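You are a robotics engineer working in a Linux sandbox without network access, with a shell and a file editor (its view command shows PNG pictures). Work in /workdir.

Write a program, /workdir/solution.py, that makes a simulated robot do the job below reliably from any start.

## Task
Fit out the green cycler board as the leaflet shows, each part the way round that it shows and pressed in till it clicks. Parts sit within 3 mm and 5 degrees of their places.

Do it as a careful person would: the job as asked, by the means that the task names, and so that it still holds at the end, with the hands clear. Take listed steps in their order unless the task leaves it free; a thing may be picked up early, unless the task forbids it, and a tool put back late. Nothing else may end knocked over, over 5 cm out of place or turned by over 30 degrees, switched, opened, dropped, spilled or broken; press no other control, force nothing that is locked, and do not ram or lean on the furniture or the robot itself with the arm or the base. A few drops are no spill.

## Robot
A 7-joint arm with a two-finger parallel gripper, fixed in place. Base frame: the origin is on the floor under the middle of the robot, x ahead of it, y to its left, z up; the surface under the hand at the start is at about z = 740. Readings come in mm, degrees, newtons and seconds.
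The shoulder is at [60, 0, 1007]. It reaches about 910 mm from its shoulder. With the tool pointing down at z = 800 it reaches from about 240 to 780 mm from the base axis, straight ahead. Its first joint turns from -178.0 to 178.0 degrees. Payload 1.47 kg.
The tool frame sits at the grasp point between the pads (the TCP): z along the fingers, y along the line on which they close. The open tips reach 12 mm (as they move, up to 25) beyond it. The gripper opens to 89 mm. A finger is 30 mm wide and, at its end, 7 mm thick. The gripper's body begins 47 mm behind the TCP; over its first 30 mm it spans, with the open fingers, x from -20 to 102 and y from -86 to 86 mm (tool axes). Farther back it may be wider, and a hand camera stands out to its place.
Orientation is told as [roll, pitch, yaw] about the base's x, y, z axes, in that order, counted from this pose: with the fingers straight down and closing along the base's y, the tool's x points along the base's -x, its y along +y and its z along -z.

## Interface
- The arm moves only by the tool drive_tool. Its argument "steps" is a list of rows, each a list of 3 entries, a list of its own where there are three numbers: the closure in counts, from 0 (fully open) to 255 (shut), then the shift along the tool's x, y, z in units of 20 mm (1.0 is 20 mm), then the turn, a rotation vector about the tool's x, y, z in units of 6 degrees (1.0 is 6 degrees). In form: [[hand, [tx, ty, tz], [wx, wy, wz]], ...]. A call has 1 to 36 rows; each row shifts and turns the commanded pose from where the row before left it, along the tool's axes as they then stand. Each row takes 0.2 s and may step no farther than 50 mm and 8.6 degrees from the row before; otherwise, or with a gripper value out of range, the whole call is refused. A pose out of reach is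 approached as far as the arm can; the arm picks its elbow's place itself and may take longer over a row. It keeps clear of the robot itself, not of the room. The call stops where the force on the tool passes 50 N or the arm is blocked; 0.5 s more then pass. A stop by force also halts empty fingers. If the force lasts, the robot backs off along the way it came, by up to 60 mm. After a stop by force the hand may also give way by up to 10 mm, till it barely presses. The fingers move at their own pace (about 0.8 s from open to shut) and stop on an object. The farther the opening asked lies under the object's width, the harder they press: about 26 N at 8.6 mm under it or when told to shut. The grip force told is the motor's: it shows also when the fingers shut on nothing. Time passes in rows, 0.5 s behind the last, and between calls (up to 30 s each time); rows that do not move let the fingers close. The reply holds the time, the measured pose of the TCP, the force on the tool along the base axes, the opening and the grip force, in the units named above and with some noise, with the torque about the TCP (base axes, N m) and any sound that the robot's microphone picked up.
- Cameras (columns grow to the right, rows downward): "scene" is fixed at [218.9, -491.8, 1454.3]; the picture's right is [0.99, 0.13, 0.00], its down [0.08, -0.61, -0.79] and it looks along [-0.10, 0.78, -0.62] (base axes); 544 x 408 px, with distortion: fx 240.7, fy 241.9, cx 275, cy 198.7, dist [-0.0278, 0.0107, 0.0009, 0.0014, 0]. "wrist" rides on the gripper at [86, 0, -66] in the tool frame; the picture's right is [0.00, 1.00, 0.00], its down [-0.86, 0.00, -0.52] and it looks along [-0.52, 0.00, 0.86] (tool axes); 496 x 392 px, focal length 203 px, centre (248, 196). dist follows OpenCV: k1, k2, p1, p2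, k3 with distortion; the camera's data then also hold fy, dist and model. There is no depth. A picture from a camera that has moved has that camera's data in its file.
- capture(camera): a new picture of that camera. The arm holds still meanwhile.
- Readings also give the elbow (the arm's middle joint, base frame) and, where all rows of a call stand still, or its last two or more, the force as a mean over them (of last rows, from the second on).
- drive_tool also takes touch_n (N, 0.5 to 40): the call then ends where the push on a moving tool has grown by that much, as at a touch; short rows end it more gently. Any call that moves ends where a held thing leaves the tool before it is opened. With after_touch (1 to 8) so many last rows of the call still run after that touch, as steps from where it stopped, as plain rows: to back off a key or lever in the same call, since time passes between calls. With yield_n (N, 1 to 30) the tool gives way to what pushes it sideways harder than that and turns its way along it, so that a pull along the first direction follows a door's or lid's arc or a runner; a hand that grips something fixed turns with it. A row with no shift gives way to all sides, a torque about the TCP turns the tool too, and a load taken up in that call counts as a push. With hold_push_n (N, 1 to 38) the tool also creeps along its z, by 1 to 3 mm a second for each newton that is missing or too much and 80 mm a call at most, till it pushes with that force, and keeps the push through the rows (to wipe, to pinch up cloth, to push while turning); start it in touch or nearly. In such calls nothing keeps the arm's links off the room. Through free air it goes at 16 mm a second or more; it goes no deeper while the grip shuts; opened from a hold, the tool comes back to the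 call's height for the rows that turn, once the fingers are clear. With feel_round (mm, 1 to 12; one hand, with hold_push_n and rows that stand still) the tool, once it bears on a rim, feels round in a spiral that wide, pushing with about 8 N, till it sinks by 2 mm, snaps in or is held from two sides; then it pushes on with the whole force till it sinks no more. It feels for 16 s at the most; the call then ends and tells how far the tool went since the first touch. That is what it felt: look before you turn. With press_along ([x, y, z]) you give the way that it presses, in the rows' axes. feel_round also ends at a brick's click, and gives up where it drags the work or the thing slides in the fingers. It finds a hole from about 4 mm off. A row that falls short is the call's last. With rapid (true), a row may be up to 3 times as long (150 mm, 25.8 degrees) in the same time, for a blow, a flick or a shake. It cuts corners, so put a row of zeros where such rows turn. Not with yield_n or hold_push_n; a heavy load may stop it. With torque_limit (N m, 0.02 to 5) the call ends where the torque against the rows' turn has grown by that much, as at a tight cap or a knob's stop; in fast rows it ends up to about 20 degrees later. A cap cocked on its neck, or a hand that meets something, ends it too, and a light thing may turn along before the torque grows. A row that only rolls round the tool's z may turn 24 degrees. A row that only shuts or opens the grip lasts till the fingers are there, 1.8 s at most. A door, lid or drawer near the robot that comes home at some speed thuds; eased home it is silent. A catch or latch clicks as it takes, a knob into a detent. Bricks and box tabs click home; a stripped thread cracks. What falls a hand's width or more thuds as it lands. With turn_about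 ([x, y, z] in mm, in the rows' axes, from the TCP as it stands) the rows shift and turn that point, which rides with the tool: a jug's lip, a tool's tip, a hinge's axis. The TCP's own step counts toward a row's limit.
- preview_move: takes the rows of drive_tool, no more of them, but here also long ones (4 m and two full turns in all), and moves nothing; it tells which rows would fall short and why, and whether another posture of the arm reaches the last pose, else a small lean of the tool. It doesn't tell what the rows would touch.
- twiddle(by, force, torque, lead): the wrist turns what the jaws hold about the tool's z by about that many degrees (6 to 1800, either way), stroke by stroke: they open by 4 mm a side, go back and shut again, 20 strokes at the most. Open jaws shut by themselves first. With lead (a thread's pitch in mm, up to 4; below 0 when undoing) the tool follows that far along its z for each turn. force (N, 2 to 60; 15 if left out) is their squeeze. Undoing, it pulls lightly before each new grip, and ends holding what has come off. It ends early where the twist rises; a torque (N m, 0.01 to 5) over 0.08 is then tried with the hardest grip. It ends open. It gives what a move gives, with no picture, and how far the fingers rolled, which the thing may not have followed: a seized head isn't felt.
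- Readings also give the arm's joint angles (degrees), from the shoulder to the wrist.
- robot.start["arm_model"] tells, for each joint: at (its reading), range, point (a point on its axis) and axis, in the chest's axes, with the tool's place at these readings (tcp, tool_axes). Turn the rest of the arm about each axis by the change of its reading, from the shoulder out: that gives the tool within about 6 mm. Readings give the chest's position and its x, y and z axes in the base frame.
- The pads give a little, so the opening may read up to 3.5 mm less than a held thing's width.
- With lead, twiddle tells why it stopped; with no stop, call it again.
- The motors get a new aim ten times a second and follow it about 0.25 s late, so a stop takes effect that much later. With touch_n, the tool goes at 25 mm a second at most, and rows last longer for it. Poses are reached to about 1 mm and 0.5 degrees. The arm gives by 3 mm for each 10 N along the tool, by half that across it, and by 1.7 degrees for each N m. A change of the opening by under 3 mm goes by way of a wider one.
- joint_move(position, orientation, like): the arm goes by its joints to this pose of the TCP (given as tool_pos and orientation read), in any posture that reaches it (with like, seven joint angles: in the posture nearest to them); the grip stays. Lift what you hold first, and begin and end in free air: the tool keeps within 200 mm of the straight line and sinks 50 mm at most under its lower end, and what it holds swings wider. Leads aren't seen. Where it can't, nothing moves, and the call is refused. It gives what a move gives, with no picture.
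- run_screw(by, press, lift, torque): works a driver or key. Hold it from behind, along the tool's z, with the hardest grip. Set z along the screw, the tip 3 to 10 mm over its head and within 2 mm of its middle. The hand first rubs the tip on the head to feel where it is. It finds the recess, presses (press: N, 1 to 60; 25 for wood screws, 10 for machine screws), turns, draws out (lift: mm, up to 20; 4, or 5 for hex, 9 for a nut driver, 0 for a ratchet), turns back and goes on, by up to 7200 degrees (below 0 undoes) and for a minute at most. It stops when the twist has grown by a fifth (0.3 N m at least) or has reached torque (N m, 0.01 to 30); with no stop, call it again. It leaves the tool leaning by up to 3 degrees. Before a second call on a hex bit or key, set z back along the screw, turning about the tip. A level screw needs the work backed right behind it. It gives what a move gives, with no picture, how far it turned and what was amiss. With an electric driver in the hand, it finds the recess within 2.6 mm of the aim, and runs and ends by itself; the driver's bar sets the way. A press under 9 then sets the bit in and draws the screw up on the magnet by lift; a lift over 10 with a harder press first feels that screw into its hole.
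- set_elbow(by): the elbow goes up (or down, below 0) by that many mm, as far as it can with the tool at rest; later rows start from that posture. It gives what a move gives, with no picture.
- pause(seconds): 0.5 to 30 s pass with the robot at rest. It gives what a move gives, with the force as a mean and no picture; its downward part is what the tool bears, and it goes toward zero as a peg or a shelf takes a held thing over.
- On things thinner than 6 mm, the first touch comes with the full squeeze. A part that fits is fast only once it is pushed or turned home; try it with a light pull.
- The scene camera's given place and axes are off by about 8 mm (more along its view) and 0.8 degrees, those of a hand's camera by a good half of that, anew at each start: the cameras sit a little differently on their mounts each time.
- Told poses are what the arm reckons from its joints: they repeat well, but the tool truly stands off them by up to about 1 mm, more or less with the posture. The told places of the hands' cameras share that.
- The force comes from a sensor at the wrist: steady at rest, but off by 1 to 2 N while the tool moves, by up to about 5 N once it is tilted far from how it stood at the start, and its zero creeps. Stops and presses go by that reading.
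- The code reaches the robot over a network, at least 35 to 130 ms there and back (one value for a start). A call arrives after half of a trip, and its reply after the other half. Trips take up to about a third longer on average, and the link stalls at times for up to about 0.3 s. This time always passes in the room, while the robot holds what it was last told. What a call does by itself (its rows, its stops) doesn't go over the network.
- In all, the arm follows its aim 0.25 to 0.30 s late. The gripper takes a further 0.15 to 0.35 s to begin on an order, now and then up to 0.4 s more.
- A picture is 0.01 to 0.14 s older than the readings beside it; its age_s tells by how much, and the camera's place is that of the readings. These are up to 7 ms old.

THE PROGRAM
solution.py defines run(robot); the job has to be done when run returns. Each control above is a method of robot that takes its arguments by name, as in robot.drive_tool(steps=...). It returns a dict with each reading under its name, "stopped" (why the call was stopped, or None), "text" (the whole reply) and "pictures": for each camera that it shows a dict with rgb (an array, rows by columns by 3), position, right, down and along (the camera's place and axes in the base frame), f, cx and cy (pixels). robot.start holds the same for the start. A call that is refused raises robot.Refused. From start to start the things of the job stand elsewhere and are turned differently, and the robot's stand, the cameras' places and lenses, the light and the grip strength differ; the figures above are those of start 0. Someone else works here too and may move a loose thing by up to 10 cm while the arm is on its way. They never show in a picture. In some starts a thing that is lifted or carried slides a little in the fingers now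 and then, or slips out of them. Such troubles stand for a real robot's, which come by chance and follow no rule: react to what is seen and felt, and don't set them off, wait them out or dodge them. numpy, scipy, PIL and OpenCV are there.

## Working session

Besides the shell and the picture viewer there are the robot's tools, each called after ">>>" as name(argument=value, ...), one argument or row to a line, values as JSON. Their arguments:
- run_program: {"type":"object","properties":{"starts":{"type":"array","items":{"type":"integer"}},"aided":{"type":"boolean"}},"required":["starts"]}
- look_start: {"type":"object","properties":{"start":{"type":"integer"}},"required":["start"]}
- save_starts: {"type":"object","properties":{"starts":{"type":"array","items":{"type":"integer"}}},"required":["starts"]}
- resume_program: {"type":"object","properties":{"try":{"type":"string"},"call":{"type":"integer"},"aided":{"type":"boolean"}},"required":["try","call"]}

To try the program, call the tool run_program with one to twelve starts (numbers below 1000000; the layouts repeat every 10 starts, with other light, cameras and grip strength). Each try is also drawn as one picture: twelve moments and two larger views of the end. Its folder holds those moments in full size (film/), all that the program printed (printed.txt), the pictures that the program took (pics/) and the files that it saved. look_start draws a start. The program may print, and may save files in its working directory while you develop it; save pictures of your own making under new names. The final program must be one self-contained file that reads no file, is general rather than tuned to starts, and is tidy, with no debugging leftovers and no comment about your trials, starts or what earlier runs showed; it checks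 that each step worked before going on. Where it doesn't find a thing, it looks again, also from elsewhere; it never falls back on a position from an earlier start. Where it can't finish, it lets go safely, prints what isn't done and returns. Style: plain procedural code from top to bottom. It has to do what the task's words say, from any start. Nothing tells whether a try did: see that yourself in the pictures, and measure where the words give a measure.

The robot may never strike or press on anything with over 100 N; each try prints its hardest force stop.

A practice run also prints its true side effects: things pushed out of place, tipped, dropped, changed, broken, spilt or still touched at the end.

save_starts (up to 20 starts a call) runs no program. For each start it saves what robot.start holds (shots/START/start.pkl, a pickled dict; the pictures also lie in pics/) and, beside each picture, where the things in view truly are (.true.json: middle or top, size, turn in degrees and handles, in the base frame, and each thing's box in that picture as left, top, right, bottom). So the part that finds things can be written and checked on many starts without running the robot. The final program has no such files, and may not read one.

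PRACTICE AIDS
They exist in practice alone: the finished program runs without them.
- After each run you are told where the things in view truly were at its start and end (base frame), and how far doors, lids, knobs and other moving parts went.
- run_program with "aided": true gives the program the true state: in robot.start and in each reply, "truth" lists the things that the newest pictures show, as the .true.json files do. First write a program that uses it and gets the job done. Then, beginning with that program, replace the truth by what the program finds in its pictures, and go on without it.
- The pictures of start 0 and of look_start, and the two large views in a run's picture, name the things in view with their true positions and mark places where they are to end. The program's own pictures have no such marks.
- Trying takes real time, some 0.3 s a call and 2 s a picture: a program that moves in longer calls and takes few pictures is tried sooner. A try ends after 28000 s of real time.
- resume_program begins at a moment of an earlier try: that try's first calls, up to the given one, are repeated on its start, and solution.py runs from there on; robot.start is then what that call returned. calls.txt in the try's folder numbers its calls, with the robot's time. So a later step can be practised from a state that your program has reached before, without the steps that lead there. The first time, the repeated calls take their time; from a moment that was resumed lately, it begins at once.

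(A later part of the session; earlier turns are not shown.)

```bash
cd /workdir && ls dev | head -80 && wc -l src/*.py solution.py && cmp solution.py dev/final_v073.py && echo same
```

```text
base.py
build.sh
cal.pkl
dbg.sh
dbg_tail.py
dims.py
dims2.py
drops.py
dry.py
ed.py
ends.py
ex.sh
exp_conv.py
exp_draw.py
exp_drop.py
exp_early.py
exp_hang.py
exp_head.py
exp_lever.py
exp_milk.py
exp_pinch.py
exp_pinch2.py
exp_pry.py
exp_rattle.py
exp_rattle2.py
exp_rattle3.py
exp_rattle4.py
exp_res.py
exp_resume.py
exp_stuck.py
felt.py
final.sh
final_v073.py
fromraw.py
ihset.py
inhand.py
inst.pkl
inst2.pkl
kin.py
lg.sh
mkexp.sh
mkworlds.py
mosaic.py
odd.sh
off.py
onboard.py
plans.py
pv.py
raw.py
rel.py
replan.py
slides.py
sol.py
stock.py
t145.py
truth.pkl
util.py
v.py
why.py
world0.pkl
world1.pkl
world2.pkl
world3.pkl
world4.pkl
world5.pkl
world6.pkl
world7.pkl
world8.pkl
world9.pkl
   166 src/a_shapes.py
   123 src/b_edges.py
    29 src/c_hand.py
   107 src/d_board.py
    92 src/d_parts.py
   153 src/e_arm.py
   125 src/f_colours.py
   285 src/g_find.py
   219 src/h_room.py
   210 src/i_look.py
   250 src/j_grips.py
   485 src/k_job.py
  2203 solution.py
  4447 total
same
```

```bash
cd /workdir && cat src/g_find.py
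```

```text
# ---------------------------------------------------------------- finding things

CUBE_TURNS = np.array([pose(R) for R in Rotation.create_group("O").as_matrix()])
RESTING = np.array([turn("z", yaw) @ T for T in CUBE_TURNS for yaw in range(0, 90, 10)])
ANY_TURNS = np.array([pose(R) for R in Rotation.random(400, 0).as_matrix()])


def brightness(paint):
    return np.log(np.add(PAINTS[paint][:3], 8)).mean()


def best_views(views, middle, count):
    """The few views that show a place from nearest and from the most different sides."""
    worth, ways = [], [unit(view.cam[:3, 3] - middle) for view in views]
    for view in views:
        pixel, depth = project(view, apply(inv(view.cam), corners_of(middle + 5 * UP, (8, 8, 3))))
        seen = in_picture(view, pixel, depth) & (nearest(view.depth, pixel) > depth - 8)
        worth.append(seen.mean() ** 2 / np.linalg.norm(view.cam[:3, 3] - middle) ** 1.5)
    chosen = []
    while len(chosen) < count and max(worth, default=0) > 1e-5:
        chosen.append(int(np.argmax(worth)))
        worth = [w * (n != chosen[-1]) * min(1, 0.4 + np.linalg.norm(way - ways[chosen[-1]])) for n, (w, way) in enumerate(zip(worth, ways))]
    return [views[n] for n in chosen]


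def views_round(views, shape, middle, reach, others):
    """The pieces of these views round a place, each with its evidence for the paint of every piece of a part."""
    pieces = [piece for piece in (cut(view, middle, reach, others) for view in views) if piece is not None]
    for piece in pieces:
        found = {paint: evidence(piece, paint) for paint in {b.paint for b in shape.pieces} - set(PRINTS)}
        plain = found[shape.paint].clip(0)
        piece.evidence = np.dstack([plain if b.paint in PRINTS else np.maximum(found[b.paint], plain / 2) if is_mark(b) else found[b.paint]
                                    for b in shape.pieces])
    return pieces


def colour_fit(views, shape, Ts, fine):
    """For each pose: the area of the part's skin that the colours and marks bear out, less the area that they speak against,
    and the area that should show."""
    skin = np.float32(shape.skins[fine])
    piece, borne, shown = skin[:, 8].astype(int), np.zeros(len(Ts)), np.zeros(len(Ts))
    pins = np.array([n > 0 and not is_mark(b) for n, b in enumerate(shape.pieces)])[piece]
    for view in views:
        M = inv(view.cam) @ Ts
        eye = np.float32(inv(M)[:, :3, 3])
        facing = (eye @ skin[:, 3:6].T - (skin[:, :3] * skin[:, 3:6]).sum(1)) / np.linalg.norm(eye, axis=1)[:, None]
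        facing[:, pins] *= ~blocked(2 * skin[None, pins, :3] - eye[:, None], eye[:, None], shape.inner[0][:1], shape.inner[1][:1])
        pixel, depth = project(view, apply(np.float32(M), skin[:, :3]))
        rows, columns = view.depth.shape
        row, column = (pixel[..., 1] + 0.5).clip(0, rows - 1).astype(int), (pixel[..., 0] + 0.5).clip(0, columns - 1).astype(int)
        area = facing.clip(0) * skin[:, 6] * in_picture(view, pixel, depth, 0) * (view.depth[row, column] > depth - 3)
        borne += (area * view.evidence[row, column, piece]).sum(1)
        shown += (area * (view.expected[row, column] != BLANK)).sum(1)
        for paint, mark, plain in shape.marks if fine else ():
            due = PRINTS[paint] if paint in PRINTS else 0.4 * (brightness(paint) - brightness(shape.paint))
            if abs(due) > 0.08:
                on, off = ((area[:, k] * view.light[row[:, k], column[:, k]]).sum(1) / (area[:, k].sum(1) + 1e-6) for k in (mark, plain))
                borne += 3 * area[:, mark].sum(1) * (((on - off) / due).clip(-0.3, 1) - 0.4)
    return borne, shown


def unsupported(shape, Ts):
    """By how much a part at each pose would float in the air, or reach into the bench and what stands on it."""
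    floats = -depths_in(S.ground_high, Ts, shape.rim)
    sinks = np.maximum(depths_in(S.ground_low, Ts, shape.rim[shape.rim[:, 2] >= 0]), S.board[2, 3] - apply(Ts, shape.corners)[..., 2].min(1))
    return (floats - 1.5).clip(0, 10) + (sinks - 1.5).clip(0)


def merit(views, shape, Ts, fine):
    """How well each pose agrees with the views, for a part that rests on something unless the views show it in the hand."""
    total = colour_fit(views, shape, Ts, fine)[0]
    if not S.held:
        total -= 1.0 * len(views) * np.prod(shape.body.half) ** (1 / 3) * unsupported(shape, Ts)
    if fine:
        found, count = edge_support(views, shape, Ts)
        total += 8 * (found - 0.35 * count)
    return total


def climb(views, shape, Ts, sizes, free=np.eye(6)):
    """Tries random steps of these sizes (mm) from each pose, and keeps the best. free's rows are the shifts and turns that may be made."""
    rng = np.random.default_rng(1)
    for size in sizes:
        steps = rng.normal(size=(len(Ts), 12, len(free))) @ free * size * np.repeat([1, 1.2 / shape.body.half.max()], 3)
        steps[:, 0], steps[:, 1:5, 3:], steps[:, 5:9, :3] = 0, 0, 0
        middles = nudged(np.eye(4), np.repeat(np.hstack([Ts[:, :3] @ np.r_[shape.body.mid, 1], 0 * Ts[:, 0, :3]]), 12, 0))
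        tried = nudged(middles, steps.reshape(-1, 6)) @ inv(middles) @ np.repeat(Ts, 12, 0)
        Ts = tried[merit(views, shape, tried, False).reshape(-1, 12).argmax(1) + 12 * np.arange(len(Ts))]
    return Ts


def set_down(shape, Ts):
    """These poses raised or lowered until the part rests on something."""
    Ts = Ts.copy()
    Ts[:, 2, 3] += depths_in(S.ground_low, Ts, shape.rim)
    return Ts


def best_of(views, shape, Ts, count, fine):
    """The best few of these poses that differ from each other."""
    kept = np.zeros((0, 4, 4))
    for T in Ts[np.argsort(-merit(views, shape, Ts, fine))]:
        if len(kept) < count and not same_pose(shape, kept, T, 2, 12).any():
            kept = np.concatenate([kept, T[None]])
    return kept


def same_pose(shape, Ts, T, mm, degrees):
    if shape.round:
        apart = np.degrees(np.arccos((Ts[..., :3, 2] @ T[:3, 2]).clip(-1, 1)))
    else:
        apart = np.min([angle_between(Ts, T @ turn("z", a)) for a in shape.fits], 0)
    return (apart < degrees) & (np.linalg.norm((Ts - T)[..., :3, :] @ np.r_[shape.body.mid, 1], axis=-1) < mm)


def turned_over(shape, Ts):
    """These poses with the part's body left where it is, but its faces swapped in all ways that keep roughly its outline."""
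    middle, half = shift(shape.body.mid), shape.body.half
    swaps = CUBE_TURNS[np.abs(np.log(np.abs(CUBE_TURNS[:, :3, :3]) @ half / half)).max(1) < 0.4]
    return (Ts[:, None] @ middle @ swaps @ inv(middle)).reshape(-1, 4, 4)


def judge(views, shape, Ts):
    """The best of these poses, with how well colours and edges bear it out (up to about 1), and its lead over the next."""
    Ts = best_of(views, shape, Ts, 2, True)
    merits, (borne, shown), (found, count) = merit(views, shape, Ts, True), colour_fit(views, shape, Ts, True), edge_support(views, shape, Ts)
    least = 2 * np.prod(shape.body.half) ** (2 / 3) * max(len(views), 2) / 2
    colour, edges = borne[0] / max(shown[0], least), found[0] / max(count[0], 30)
    return SimpleNamespace(shape=shape, pose=Ts[0], colour=colour, edges=edges, sure=edges + min(colour, 0.6) / 2,
                           lead=(merits[0] - merits[-1]) / max(shown[0], least) if len(Ts) > 1 else 1.0)


def locate(views, shape, middle, others, seeds=()):
    """The pose of a part that lies about here, whichever way up."""
    views = views_round(views, shape, middle, shape.body.half.max() + 20, others)
    level, leaning = (shift(middle) @ turns @ shift(-shape.body.mid) for turns in (RESTING, ANY_TURNS))
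    level = climb(views, shape, best_of(views, shape, set_down(shape, level), 16, False), [3, 2, 2, 1, 1], np.eye(6)[[0, 1, 5]])
    leaning = climb(views, shape, best_of(views, shape, np.concatenate([leaning, set_down(shape, leaning)]), 16, False), [3, 3, 2, 2])
    Ts = np.concatenate([best_of(views, shape, level, 5, False), climb(views, shape, best_of(views, shape, leaning, 6, False), [2, 1.5, 1, 1])])
    Ts = np.array([*Ts, *refine(views, shape, Ts, [5, 4, 3, 3, 2, 2]), *seeds])
    for _ in range(2):
        Ts = best_of(views, shape, Ts, 3, True)
        Ts = best_of(views, shape, turned_over(shape, Ts), 10, True)
        Ts = np.concatenate([Ts, set_down(shape, Ts[:4]), climb(views, shape, Ts[:6], [1.5, 1, 0.7])])
        Ts = refine(views, shape, Ts, [4, 3, 3, 2, 2, 2])
    return judge(views, shape, Ts)


def grid_of(bounds, cell, heights):
    """Points in the base frame, by height, y and x of the board's frame."""
    z, y, x = np.meshgrid(heights, np.arange(*bounds[1], cell), np.arange(*bounds[0], cell), indexing="ij")
    return np.float32(apply(S.board, np.stack([x, y, z], -1)))


def spots(views, shapes, bounds, others):
    """For each kind of part: the places where the views agree on its colours, best first."""
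    points = grid_of(bounds, 4, np.arange(3, 56, 4))
    total, count = np.zeros((len(shapes),) + points.shape[:-1], np.float32), np.zeros(points.shape[:-1], np.float32)
    for view in views:
        view = cut(view, None, None, others)
        pixel, depth = project(view, apply(np.float32(inv(view.cam)), points))
        seen = in_picture(view, pixel, depth) & (depth < 600)
        seen[seen] = (nearest(view.depth, pixel[seen]) > depth[seen]) & (nearest(view.expected, pixel[seen]) != BLANK)
        count += seen
        for k, shape in enumerate(shapes):
            found = np.max([evidence(view, b.paint) * (1 if b.paint == shape.paint or b.paint == "screen" else 0.3)
                            for b in shape.pieces if b.paint not in PRINTS], 0)
            total[k][seen] += nearest(found, pixel[seen])
    for k, shape in enumerate(shapes):
        size = np.prod(shape.body.half) ** (1 / 3) / 4
        agreed = np.where(count > 1, total[k] / (count + 1), 0).clip(0) ** 2
        agreed = (ndimage.gaussian_filter(agreed, 0.55 * size, mode="constant") * np.linspace(1.1, 0.7, len(points))[:, None, None]
                  - 1.5 * ndimage.gaussian_filter(agreed.mean(0), 2.2 * size))
        peaks = np.argwhere((agreed == ndimage.maximum_filter(agreed, int(4 * size) | 1)) & (agreed > 0.03))
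        yield sorted(((agreed[tuple(p)], points[tuple(p)].astype(float)) for p in peaks), key=lambda spot: -spot[0])


def find_holders(views):
    """The foam holders' poses."""
    points = grid_of(BENCH, 2, [17])[0]
    total, count = np.zeros(points.shape[:2]), np.zeros(points.shape[:2])
    for view in views:
        found, seen = from_above(view, points, evidence(view, "foam"))
        total, count = total + found * seen, count + seen
    foam, holders = np.float32(total / (count + 1)), []
    x, y = np.meshgrid(*[np.arange(-160, 161, 2.0)] * 2)
    scores = []
    for yaw in range(0, 180, 3):
        u, v = np.abs(apply(turn("z", -yaw), np.dstack([x, y, 0 * x]))).transpose(2, 0, 1)[:2]
        pattern = np.float32((u < 80) & (v < 120)) * 2 - ((u < 90) & (v < 130))
        scores.append(cv2.filter2D(foam, -1, np.float32(pattern / np.abs(pattern).sum()), borderType=cv2.BORDER_CONSTANT))
    scores = np.array(scores)
    while scores.max() > 0.3:
        n, row, column = np.unravel_index(scores.argmax(), scores.shape)
        T = shift(points[row, column] - 17 * UP) @ pose(S.board[:3, :3]) @ turn("z", 3 * n)
        near = [cut(view, None, None, []) for view in views if np.linalg.norm((view.cam - T)[:2, 3]) < 330]
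        holders.append(refine(near, HOLDER, T[None], [6, 6, 4, 3, 2, 2], (T, np.diag([0, 0, 1e4, 1e8, 1e8, 0])))[0])
        scores[:, np.linalg.norm(points - points[row, column], axis=2) < 170] = 0
    return holders


def middle_of(part):
    return apply(part.pose, part.shape.body.mid)


def placed(parts, but=None):
    return [(part.shape, part.pose) for part in parts if part is not but]


def overlaps(part, others):
    """Whether a part's middle lies in one of these others, or theirs in it."""
    def inside(a, b):
        return (np.abs(apply(inv(b.pose), middle_of(a)) - b.shape.body.mid) < b.shape.body.half + 0.5 * a.shape.body.half.min()).all()

    return any(inside(part, other) or inside(other, part) for other in others)


def missing():
    """The kinds of part that have not all been found, with how many each lacks."""
    lacking = [(shape, sum(kind is shape for kind, _ in STEPS) - sum(part.shape is shape for part in S.loose + S.fitted)) for shape in KINDS]
    return [(shape, count) for shape, count in lacking if count > 0]


def take_stock(views, bounds, least):
    """Looks in these views for the parts that are missing, and enters those that are sure enough."""
    lacking, found, known = missing(), [], placed(S.loose + S.fitted)
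    for (shape, count), places in zip(lacking, spots(views, [shape for shape, _ in lacking], bounds, known)):
        for _, middle in places[:count + 7]:
            good = [part for part in found if part.sure > 0.85]
            taken = [middle_of(part) for part in good] + [spot for kind, spot in S.mistakes if kind is shape]
            if sum(part.shape is shape for part in good) < count and all(np.linalg.norm((middle - spot)[:2]) > 14 for spot in taken):
                near = best_views(views, middle, 5)
                if near:
                    found.append(locate(near, shape, middle, known + placed(good)))
                    found[-1].views, found[-1].tries = near, 0
    for part in sorted(found, key=lambda part: -part.sure):
        likely = part.sure > least and part.edges > 0.38 and middle_of(part)[2] < S.board[2, 3] + 80
        if likely and any(shape is part.shape for shape, _ in missing()) and not overlaps(part, S.loose + S.fitted):
            S.loose.append(part)


def map_clutter(views):
    """A height map of what else stands on the bench: the space through which the views do not see what is known to lie behind."""
    bounds = [(low, low + size) for low, size in zip(MAP_LOW, MAP_SIZE[::-1])]
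    points = grid_of(bounds, 4, np.arange(3, 160, 5))
    hidden, count = np.zeros(points.shape[:-1], np.float32), np.zeros(points.shape[:-1], np.float32)
    for view in views:
        view = cut(view, None, None, placed(S.loose + S.fitted))
        telling = np.isin(view.expected, [PAINT_NUMBER[paint] for paint in ("bench", "foam", "board")])
        due = LIKELY[view.expected, view.cells]
        strange = due < 0.1 * (ANY_PAINT[view.cells] - due) + ANY_COLOUR / 4
        for level, layer in enumerate(points):
            pixel, depth = project(view, apply(np.float32(inv(view.cam)), layer))
            seen = in_picture(view, pixel, depth) & (depth < 500)
            seen[seen] = nearest(telling, pixel[seen]) & (nearest(view.depth, pixel[seen]) > depth[seen])
            count[level] += seen
            hidden[level][seen] += nearest(strange, pixel[seen])
    filled = (hidden > 0.6 * count) & (count > 0)
    heights = np.float32(np.cumprod(ndimage.maximum_filter1d(filled, 3, 0), 0).sum(0) * 5.0 - 5).clip(0)
    heights = cv2.resize(heights, MAP_SIZE[::-1], interpolation=cv2.INTER_NEAREST)
    known = widened(height_map(placed(S.loose), S.heights), [6])[..., 0]
    heights[((known > 0) & (heights < known + 25)) | (cv2.erode(on_bench(), np.ones((21, 21), np.uint8)) == 0)] = 0
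    return heights


def on_bench():
    x, y = np.meshgrid(np.arange(MAP_SIZE[1]) + MAP_LOW[0], np.arange(MAP_SIZE[0]) + MAP_LOW[1])
    return np.uint8((x < BENCH[0][1]) & (y > BENCH[1][0]))


def find_rests(views):
    """Places on the bench and the holders that are level and plain, so that a part can be set down there."""
    level = (widened(np.maximum(S.heights, S.clutter), [24])[..., 0] + widened(-S.heights, [24])[..., 0] < 1) & (widened(1 - on_bench(), [45])[..., 0] == 0)
    rests = []
    for y in range(-140, 240, 12):
        for x in range(-360, 350, 12):
            cell = (y - MAP_LOW[1], x - MAP_LOW[0])
            if level[cell] and all(np.linalg.norm(on_board(x, y)[:2] - rest[:2]) > 35 for rest in rests):
                points = grid_of(((x - 20, x + 21), (y - 20, y + 21)), 1.5, [S.heights[cell]])[0]
                looks = [from_above(view, points, view.light) for view in best_views(views, on_board(x, y, S.heights[cell]), 2)]
                if looks and all(np.abs(light - cv2.blur(light, (9, 9))).max() < 0.14 for light, _ in looks):
                    rests.append(on_board(x, y, S.heights[cell]))
    return rests
```

```bash
cd /workdir && cat src/k_job.py
```

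```text
# ---------------------------------------------------------------- the job

PUSH, MOST_JOLTS = 22, 8


def is_loose(part):
    return any(other is part for other in S.loose)


def holds(plan):
    return plan.width - 4.5 < S.opening < plan.width + 2.5


def back_off(opening):
    """Lets go and draws the fingers out."""
    S.held, start = None, S.tool
    set_opening(opening)
    move(start, raised(start, 42), stride=12)


def lower():
    """Lowers what the hand holds until it rests on something."""
    move(shift(0, 0, S.board[2, 3] - S.tool[2, 3]) @ S.tool, stride=5, touch_n=4)


def ease(idle):
    """Gives way to the force on the tool until little of it is left."""
    for _ in range(3):
        force = S.force - idle
        if np.linalg.norm(force) > 4:
            move(shift(0.12 * (force + S.tool[:3, 2] * (force @ S.tool[:3, 2]))) @ S.tool, stride=2)


def overhang(part):
    """The shift that takes a part out from under the board's edge, where it may lie with a corner."""
    points, half = apply(inv(S.board) @ part.pose, part.shape.rim), BOARD.pieces[0].half[:2]
    axis = np.argmax(np.abs(points.mean(0)[:2]) - half)
    inside = half + 1.5 - np.abs(points[points[:, 2] < 14.5, :2])
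    return S.board[:3, axis] * np.sign(points[:, axis].mean()) * min(inside[inside.min(1) > 0, axis].max(initial=0), 9)


def still_there(part, plan):
    """Takes a last look at a part from over it. Whether it lies as it did, as far as that view can tell."""
    before, view = part.pose, stage(photograph())
    review(view)
    if not is_loose(part):
        return False
    if not track(part, view) and borne_out(part, view) != 0:
        part.sure, part.views = 0.6, [view]
        S.failures.append(plan.pick)
        return False
    if not part.shape.round and len(part.views) > 2 and not getattr(part, "checked", False):
        tracked, part.checked = part.pose, True
        refit(part, part.views)
        part.pose = tracked if same_pose(part.shape, tracked, part.pose, 2.5, 8) else part.pose
    return same_pose(part.shape, before, part.pose, 2, 5)


def allow_for_skew(part, plan, goal):
    """Tells from the opening how far a part that was taken askew has turned in between the fingers."""
    square = goal @ inv(plan.grip)
    poses = nudged(square, np.linspace(0, 1, 13)[:, None] * offset(square, part.pose))
    spans = np.ptp(apply(poses, part.shape.corners) @ goal[:3, 1], axis=1)
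    best = np.abs(spans - S.opening).argmin()
    plan.grip, plan.width = inv(poses[best]) @ goal, spans[best]


def burdened(idle):
    """Whether more hangs on the hand than a part."""
    return idle.force[2] - S.force[2] > 2.2 or np.linalg.norm(S.torque - idle.torque) > 0.2


def comes_free(part, plan, idle):
    """Lifts a gripped part. Whether it is clear of what it lay on. One that sticks in its holder is left to draw out under the holder's weight."""
    start, out, patience = S.tool, shift(overhang(part)), 80
    for goals in ([out @ raised(start, 1), out @ raised(start, 16)], [out @ raised(start, 28)]):
        if drive(rows_through(goals, 4) + still(4))["stopped"]:
            return False
        if burdened(idle) or out[:3, 3].any() or np.linalg.norm(S.torque - idle.torque) > 0.12: note("lifted", out[:3, 3].round(1), S.opening, (S.force - idle.force).round(1), "%.2f" % np.linalg.norm(S.torque - idle.torque))  #DEV
        while patience and holds(plan) and burdened(idle) and idle.force[2] - S.force[2] < 11:
            take_reading(S.robot.pause(seconds=5))
            patience -= 1
            if patience % 10 == 9: note("hang", S.force.round(1), S.opening)  #DEV
        if burdened(idle) or not holds(plan):
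            return False
    return True


def holder_of(part):
    """The holder in whose foam a part has its pins, or None."""
    for holder in S.holders:
        T = inv(holder) @ part.pose
        sunk = (np.abs(apply(T, part.shape.corners)) < HOLDER_EDGE - 4).all(1)
        if sunk.any() and T[2, 2] > 0.98 and not part.shape.round:
            return holder
    return None


def wedged(part):
    """Whether a part has its pins in a holder without sitting squarely on it. A hard grip would only jam it further."""
    if holder_of(part) is None:
        return False
    T = inv(holder_of(part)) @ part.pose
    return np.abs(T[:2, 0]).min() > 0.05 or (np.abs(apply(T, part.shape.corners)) > HOLDER_EDGE + 4)[:, :2].any()


def rattle(plan):
    """Works a part loose between slack fingers, which nudge it upward from either side in turn."""
    note("rattle")  #DEV
    S.shaken = True
    set_opening(plan.width + 2.5)
    drive([[S.closure, [0, side, down], [0, 0, 0]] for side, down in ((0.2, -0.3), (-0.2, 0.3), (-0.2, -0.3), (0.2, 0.3)) * 27])


def handiest(part, tools, opening, prices):
    """The best of these poses of the hand at a part, for the arm and for the things round it; None if none will do."""
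    costs = prices + crowding(room_for(placed(S.loose, part)), shift(0, 0, 2) @ tools, opening)
    costs = within_reach(tools, np.arange(len(tools)), costs)
    return tools[np.argmin(costs)] if np.isfinite(costs.min()) else None


def pry(part, holder):
    """Pushes a part that sticks in a holder lengthwise toward the holder's middle with one finger, while the other pins the holder down."""
    T, length = inv(holder) @ part.pose, 2 * part.shape.body.half[0]
    between = T[:2, 3] - 8 * np.sign(T[:2, 0] @ T[:2, 3]) * T[:2, 0]
    over = holder @ shift(*between, HOLDER_EDGE[2] + 2) @ turn("z", np.degrees(np.arctan2(T[1, 0], T[0, 0])))
    tools = np.array([over @ turn("z", a) @ pose(FINGERS_DOWN) @ turn("y", lean) @ shift(0, 0, -fingertip(length + 20))
                      for a in (-90, 90) for lean in (-12, -6, 0, 6, 12)])
    goal = handiest(part, tools, length + 20, tilt_of(tools) / 20)
    aim_opening(length + 20)
    note("pry", None if goal is None else spot(goal))  #DEV
    if goal is not None and travel(shift(0, 0, part.shape.height + 12) @ goal):
        move(shift(0, 0, -6) @ goal, stride=2, touch_n=4)
        if alike(S.tool, goal, 4):
            for gap, rows in ((20, 8), (10, 20), (4, 20)):
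                aim_opening(length + gap)
                drive(still(rows), hold_push_n=15)
                note("pinch", gap, S.opening, spot(S.tool, goal), S.force.round(1))  #DEV
        aim_opening(length + 20)
        move(shift(0, 0, 5) @ S.tool)
        back_off(length + 20)
    part.sure, part.views, S.shaken = 0.6, [], True


def grasp(part, plan, goal, idle):
    """Shuts the fingers on a part and lifts it. Whether it is in the hand."""
    set_opening(0)
    if abs(S.opening - plan.width) > 1: note("shut", S.opening, plan.width, S.force.round(1))  #DEV
    if S.opening > plan.width + 1.5 and not plan.seated and not part.shape.round:
        allow_for_skew(part, plan, goal)
    if not holds(plan):
        return False
    S.held, plan.grip, start = part, plan.grip @ inv(goal) @ S.tool, S.tool
    S.load = inv(plan.grip)
    if comes_free(part, plan, idle):
        return True
    if holds(plan):
        move(raised(start, 1.5), stride=4)
    return False


def pick_up(part, plan):
    """Takes a part as planned. Whether it is in the hand."""
    before, tips = part.pose, apply(plan.pick, finger_points(plan.openings[0], 99))
    height = max(apply(before, part.shape.corners)[:, 2].max() + 12 - tips[:, 2].min(), 20)
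    aim_opening(plan.openings[0])
    if not travel(raised(plan.pick, height)):
        S.failures.append(plan.pick)
        return False
    if not still_there(part, plan):
        return False
    goal = shift(middle_of(part) - apply(before, part.shape.body.mid)) @ plan.pick if part.shape.round else part.pose @ inv(before) @ plan.pick
    move(raised(goal, height - 8))
    settle(raised(goal, height - 8), 0.5)
    drive(still(3))
    idle = SimpleNamespace(force=S.force, torque=S.torque)
    move(goal, stride=5, touch_n=6)
    if not alike(S.tool, goal, 1.5): note("down", show6(goal, S.tool), S.force.round(1))  #DEV
    if alike(S.tool, goal, 2.5) and part.tries < 3 and wedged(part):
        rattle(plan)
    elif alike(S.tool, goal, 2.5) and grasp(part, plan, goal, idle):
        return True
    else:
        S.failures.append(plan.pick)
    back_off(plan.openings[0])
    part.sure, part.views = 0.6, []
    return False


def hover_over(part, plan, height):
    """Brings the held part over its place and sees how it sits in the hand. Gives the view, or None if the part is not there."""
    if not travel(shift(0, 0, height) @ plan.target @ plan.grip) or not holds(plan):
        return None
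    view = stage(photograph())
    plan.grips = fit_in_hand(part, view, plan.grip)
    plan.grip = plan.grips[0]
    return view


def set_down_at(part, plan):
    """Sets the held part down at a rest, and looks how it lies."""
    taken = plan.grip
    if hover_over(part, plan, 22) is None:
        return False
    goal = plan.target @ plan.grip if angle_between(taken, plan.grip) < 15 else plan.target @ taken
    goal = shift(UP * (apply(plan.target, part.shape.corners)[:, 2].min() - apply(goal @ inv(plan.grip), part.shape.corners)[:, 2].min())) @ goal
    move(shift(0, 0, 7) @ goal, stride=10)
    move(shift(0, 0, -4) @ goal, stride=2, touch_n=3)
    note("set down", show6(goal, S.tool)[:3], S.force.round(1))  #DEV
    part.pose = set_down(part.shape, (S.tool @ inv(plan.grip))[None])[0]
    back_off(plan.openings[1])
    part.views, part.checked = [], True
    part.sure, part.lead = (1, 1) if track(part, stage(photograph())) else (0.6, 0)
    return True


def put_away(part, plan):
    """Sets down a held part that cannot go where it was to go, to be looked at anew."""
    part.pose, shape, others = S.tool @ inv(plan.grip), part.shape, [other for other in S.loose if other is not part]
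    faces, grip = steady_faces(shape), plan.grip @ shift(0, 0, -1.5)
    costs = awkwardness(np.array([resting_on(shape, face, S.board[:3, 3]) @ grip for face in faces]), np.full(len(faces), plan.width))
    for face in faces[np.argsort(costs)[:np.isfinite(costs).sum()]]:
        rest = choose_rest(room_for(placed(others)), part, others, face, *[(grip, plan.width)] * 2) if holds(plan) else None
        if rest is not None:
            plan.target, plan.openings = rest[0] @ inv(grip), (0, rest[1])
            if set_down_at(part, plan):
                part.lead = 0
                return
    if holds(plan):
        over = aloft(pose(S.tool[:3, :3], min(S.rests, key=lambda rest: np.linalg.norm(rest - S.board[:3, 3]), default=on_board(0, -130))))
        if not travel(over):
            pass_through([aloft(S.tool), over])
        lower()
    part.pose = S.tool @ inv(plan.grip)
    back_off(min(plan.width + 12, OPENINGS[-1]))
    lose(part)


def feel_in(part, goal):
    """Lowers the held part to its seat, feeling for the socket, and presses. Whether it clicked in."""
    entry, latched, over = part.shape.entry, S.latched, shift(0, 0, part.shape.entry + 4) @ goal
    move(shift(0, 0, 6) @ over, over, stride=8)
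    settle(over)
    idle = S.force
    move(shift(0, 0, -1) @ goal, stride=2, touch_n=4)
    note("touch", spot(S.tool, goal) @ np.kron(np.eye(2), goal[:3, :3].T @ S.board[:3, :3]), S.force.round(1), S.latched - latched)  #DEV
    if S.latched <= latched and (S.tool - goal)[2, 3] > 1.5:
        drive(still(10), hold_push_n=12, feel_round=4, press_along=(-UP @ S.tool[:3, :3]).tolist())
        note("felt", spot(S.tool, goal) @ np.kron(np.eye(2), goal[:3, :3].T @ S.board[:3, :3]), S.force.round(1), S.latched - latched)  #DEV
    if S.latched <= latched and (S.tool - goal)[2, 3] < entry - 1:
        move(shift(0, 0, -9 - (S.tool - goal)[2, 3]) @ S.tool, stride=1, touch_n=PUSH)
        note("pushed", spot(S.tool, goal) @ np.kron(np.eye(2), goal[:3, :3].T @ S.board[:3, :3]), S.force.round(1), S.latched - latched)  #DEV
    ease(idle)
    if S.latched > latched:
        return True
    move(shift(0, 0, entry + 10 - (S.tool - goal)[2, 3]) @ S.tool, stride=4)
    return False


def press_in(part, plan):
    """Puts the held part into its socket, trying in turn the two grips that its picture allows. Whether it went in."""
    taken, tried, room = plan.grip, [], room_for(placed(S.loose, part))
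    for _ in range(2):
        plan.grip = taken
        view = hover_over(part, plan, part.shape.entry + 14)
        if view is None or len(plan.grips) < 2:
            break
        tried.append(min(plan.grips, key=lambda grip: sum(alike(grip, other, 2) for other in tried)))
        goal = board_here(view) @ inv(S.board) @ plan.target @ tried[-1]
        if depths_in(room.fingers, goal[None], finger_points(plan.width, 4))[0, 0] < 2 and feel_in(part, goal):
            return True
    return False


def standing(part, seat):
    """Looks how far a part stands over its seat; None if it is not in that seat the right way round."""
    view, shape = stage(photograph()), part.shape
    part.pose = board_here(view) @ inv(S.board) @ seat
    views = close_views([view], part)
    if not views:
        return None
    Ts = np.array([part.pose @ shift(0, 0, z) @ turn("z", a) for z in np.arange(0, shape.entry + 1, 1.5) for a in (0, 180)])
    S.held = part
    T = best_of(views, shape, Ts, 1, True)
    fit = judge(views, shape, refine(views, shape, T, [2, 2, 2], (T[0], stiffness((0.3, 0.3, 2), 0.6))))
    S.held = None
    note("standing", spot(fit.pose, part.pose)[[0, 1, 2, 5]], "c%.2f e%.2f" % (fit.colour, fit.edges))  #DEV
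    keep_fit(view, fit)  #DEV
    return (fit.pose - part.pose)[2, 3] if fit.sure > 0.55 and same_pose(shape, part.pose, fit.pose, 15, 10) else None


def press_on(part, seat):
    """Presses on a part with the shut fingertips, held across it."""
    top = apply(seat, (0, 0, part.shape.height))
    tools = np.array([shift(top + UP * fingertip(0)) @ pose(S.board[:3, :3]) @ turn("z", a) @ pose(FINGERS_DOWN) for a in range(0, 360, 30)])
    goal = handiest(part, tools, 0, np.abs(tools[:, :3, 0] @ S.board[:3, 0]))
    aim_opening(0)
    if goal is not None and travel(shift(0, 0, part.shape.entry + 8) @ goal):
        drive(still(3))
        move(shift(0, 0, -1) @ goal, stride=3, touch_n=4)
        move(shift(0, 0, -11 - (S.tool - goal)[2, 3]) @ S.tool, stride=1, touch_n=PUSH + 6)
        note("pressed on", spot(S.tool, goal), S.force.round(1), S.latched, len(S.fitted))  #DEV
        move(shift(0, 0, 20) @ S.tool, stride=10)
        back_off(60)


def make_fast(part, seat, latched):
    """Makes sure, by eye and by ear, that a part which stands in its socket is home: more must be latched than before."""
    height = standing(part, seat)
    for _ in range(2):
        if height is not None and (S.latched <= latched or height > 2.5):
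            press_on(part, seat)
            height = standing(part, seat)
    if height is None or height > 2.5:
        part.sure, part.views = 0.6, []
        return False
    S.loose, S.jolts, part.pose = [other for other in S.loose if other is not part], 0, seat
    S.fitted.append(part)
    lay_ground()
    return True


def carry_out(part, plan, seat):
    """Makes one planned move. Whether the part is fitted after it."""
    grips = S.grips[part.shape.name]
    plan.width, plan.grip = grips.widths[plan.number], grips.tools[plan.number]
    plan.target = plan.place @ inv(plan.grip)
    note("plan", part.shape.name, "%.1f" % plan.cost, "seat" if plan.seated else "rest", spot(part.pose), "tilt", tilt_of(plan.pick).round(), tilt_of(plan.place).round(), np.round(plan.openings, 1), "carry %.1f press %.1f" % (grips.carry[plan.number], grips.press[plan.number]))  #DEV
    if not pick_up(part, plan):
        return False
    latched = S.latched
    if plan.seated and press_in(part, plan):
        back_off(plan.openings[1])
        return make_fast(part, seat, latched)
    if plan.seated or not set_down_at(part, plan):
        S.failures += [plan.place] if holds(plan) else []
        put_away(part, plan)
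    return False


def lift_out(part):
    """Pinches a part that offers none of the plain grips, and sets it down in the open."""
    plan = plan_pinch(part, [other for other in S.loose if other is not part])
    note("pinch", part.shape.name, spot(part.pose), None if plan is None else "%.1f w%.0f tilt %.0f" % (plan.cost, plan.width, tilt_of(plan.pick)))  #DEV
    if plan is None:
        part.sure = min(part.sure, 0.7)
    elif pick_up(part, plan):
        put_away(part, plan)


def in_the_way(part, seat):
    """The loose parts that lie on the board near a seat."""
    return [other for other in S.loose if other is not part and (np.abs(apply(inv(S.board), middle_of(other))[:2]) < BOARD.pieces[0].half[:2] + 5).all()
            and np.linalg.norm((middle_of(other) - seat[:3, 3])[:2]) < 110 and other.tries < 4]


def advance(part, seat):
    """Makes the next move with a part: toward this seat, or with no seat, out of the way. Whether the part is fitted after it."""
    part.tries += 1
    if not examine(part):
        return False
    if seat is not None and part.tries < 7 and np.linalg.norm((part.pose - seat)[:2, 3]) < 2 and same_pose(part.shape, part.pose, seat, 14, 8):
        latched = S.latched
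        press_on(part, seat)
        return make_fast(part, seat, latched - 1)
    if part.tries in (4, 6, 8, 10) and holder_of(part) is not None:
        pry(part, holder_of(part))
        return False
    home = S.board @ shift(next(at for kind, at in STEPS if kind is part.shape)) if seat is None else seat
    plan = plan_move(part, home, [other for other in S.loose if other is not part], seat is None)
    if plan is None:
        lift_out(part)
    return plan is not None and carry_out(part, plan, seat)


def lies_on(holder, point):
    return (np.abs(apply(inv(holder), point)) < HOLDER_EDGE)[:2].all()


def free_wedged():
    """Takes each part that is wedged in a holder out of it, after moving away the parts that could be shaken off that holder."""
    for part, holder in [(part, holder_of(part)) for part in S.loose if wedged(part)]:
        rests, S.rests = S.rests, [rest for rest in S.rests if not lies_on(holder, rest)]
        for rider in [other for other in S.loose if holder_of(other) is None]:
            while is_loose(rider) and lies_on(holder, middle_of(rider)) and rider.tries < 3 and S.jolts < MOST_JOLTS / 2:
                advance(rider, None)
        S.rests = rests
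        while is_loose(part) and holder_of(part) is not None and part.tries < 9 and S.jolts < MOST_JOLTS / 2:
            advance(part, None)


def fit_part(shape, seat):
    """Brings a part of this kind to its seat. Whether it is fitted."""
    S.failures = []
    for _ in range(20):
        if S.traces or not any(part.shape is shape for part in S.loose):
            look_again(shape)
        choice = [part for part in S.loose if part.shape is shape]
        if not choice or min(part.tries for part in choice) > 12 or S.jolts >= MOST_JOLTS:
            return False
        part = min(choice, key=lambda part: (np.linalg.norm(middle_of(part) - seat[:3, 3]) > 40, part.tries // 3, -part.pose[2, 2]))
        blocking = in_the_way(part, seat)
        if advance(blocking[0], None) if blocking else advance(part, seat):
            return True
    return False


def is_taken(at):
    return any(np.linalg.norm(part.pose[:3, 3] - on_board(*at)) < 5 for part in S.fitted)


def is_fitted(shape):
    return any(part.shape is shape for part in S.fitted)


def check_board():
    """While fewer parts are latched than fitted: strikes off those that are no longer in their seats, and presses on the others."""
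    views = [view for x in (-90, 0, 90) for view in looks_at(on_board(x, 0, 40), [(90, 25)], 180, 120)]
    exposed = [part for part in S.fitted if not (part.shape is CONVERTER and is_fitted(HEAT_SINK))]
    for part in [part for part in exposed if sum(gone(part, view) for view in views) > 1]:
        note("looks gone", part.shape.name)  #DEV
        if S.latched < len(S.fitted):
            lose(part)
    lay_ground()
    for part in exposed[::-1]:
        if S.latched < len(S.fitted) and is_taken(apply(inv(S.board), part.pose[:3, 3])) and S.jolts < MOST_JOLTS:
            press_on(part, part.pose)
    note("checked", len(S.fitted), S.latched)  #DEV


def take_in_bench(views):
    """Finds the holders, the parts and the free places on the bench, from these views of the board and a survey."""
    S.loose, S.traces, S.mistakes, S.shaken = [], [], [], False
    furnish(S.board, [])
    views = [stage(view) for view in views] + survey(0)
    furnish(S.board, find_holders(views))
    views = [stage(view) for view in views]
    take_stock(views, BENCH, 0.55)
    S.clutter = map_clutter(views)
    S.rests = find_rests(views)
    lay_ground()
    note("stock", len(S.loose), len(S.rests), show6(np.eye(4), S.mount), [spot(T) for T in S.holders])  #DEV


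def fit_out():
    """Goes through the leaflet's steps, and once more through those that are left. After a holder has been shaken, it surveys the bench anew."""
    for _ in range(2):
        for part in S.loose:
            part.tries = 0
        for shape, at in STEPS:
            if not is_taken(at) and (shape is not HEAT_SINK or is_fitted(CONVERTER)) and S.jolts < MOST_JOLTS:
                if S.shaken:
                    take_in_bench(looks_at(on_board(0, 0, 22), [(0, 25), (180, 25), (90, 10)], 200, 110))
                note("==== step", [a for _, a in STEPS].index(at), shape.name)  #DEV
                fit_part(shape, S.board @ shift(at))
        check_board()
        if len(S.fitted) == len(STEPS):
            return


def run(robot):
    vars(S).update(robot=robot, arm=read_arm(robot.start), bias=np.zeros(3), pictures=0, closure=0, latched=0, jolts=0, mount=np.eye(4), tint=np.zeros(3),
                   held=None, loose=[], fitted=[], mistakes=[], traces=[], failures=[], grips={}, clutter=np.zeros(MAP_SIZE, np.float32))
    take_reading(robot.start)
    try:
        views = find_board(robot.start)
        if views is None:
            print("Not done: the board was not found, so no part is fitted.")
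            return
        take_in_bench(views)
        free_wedged()
        fit_out()
    except (robot.Refused, ValueError) as trouble:
        import traceback; note(traceback.format_exc())  #DEV
        print(f"Stopped early: {trouble}")
        if S.held:
            lower()
            back_off(min(S.opening + 12, OPENINGS[-1]))
    move(aloft(S.tool))
    for shape, at in STEPS:
        if not is_taken(at):
            print(f"Not done: the {shape.name} at x = {at[0]}, y = {at[1]} mm on the board.")
    finish()  #DEV
```

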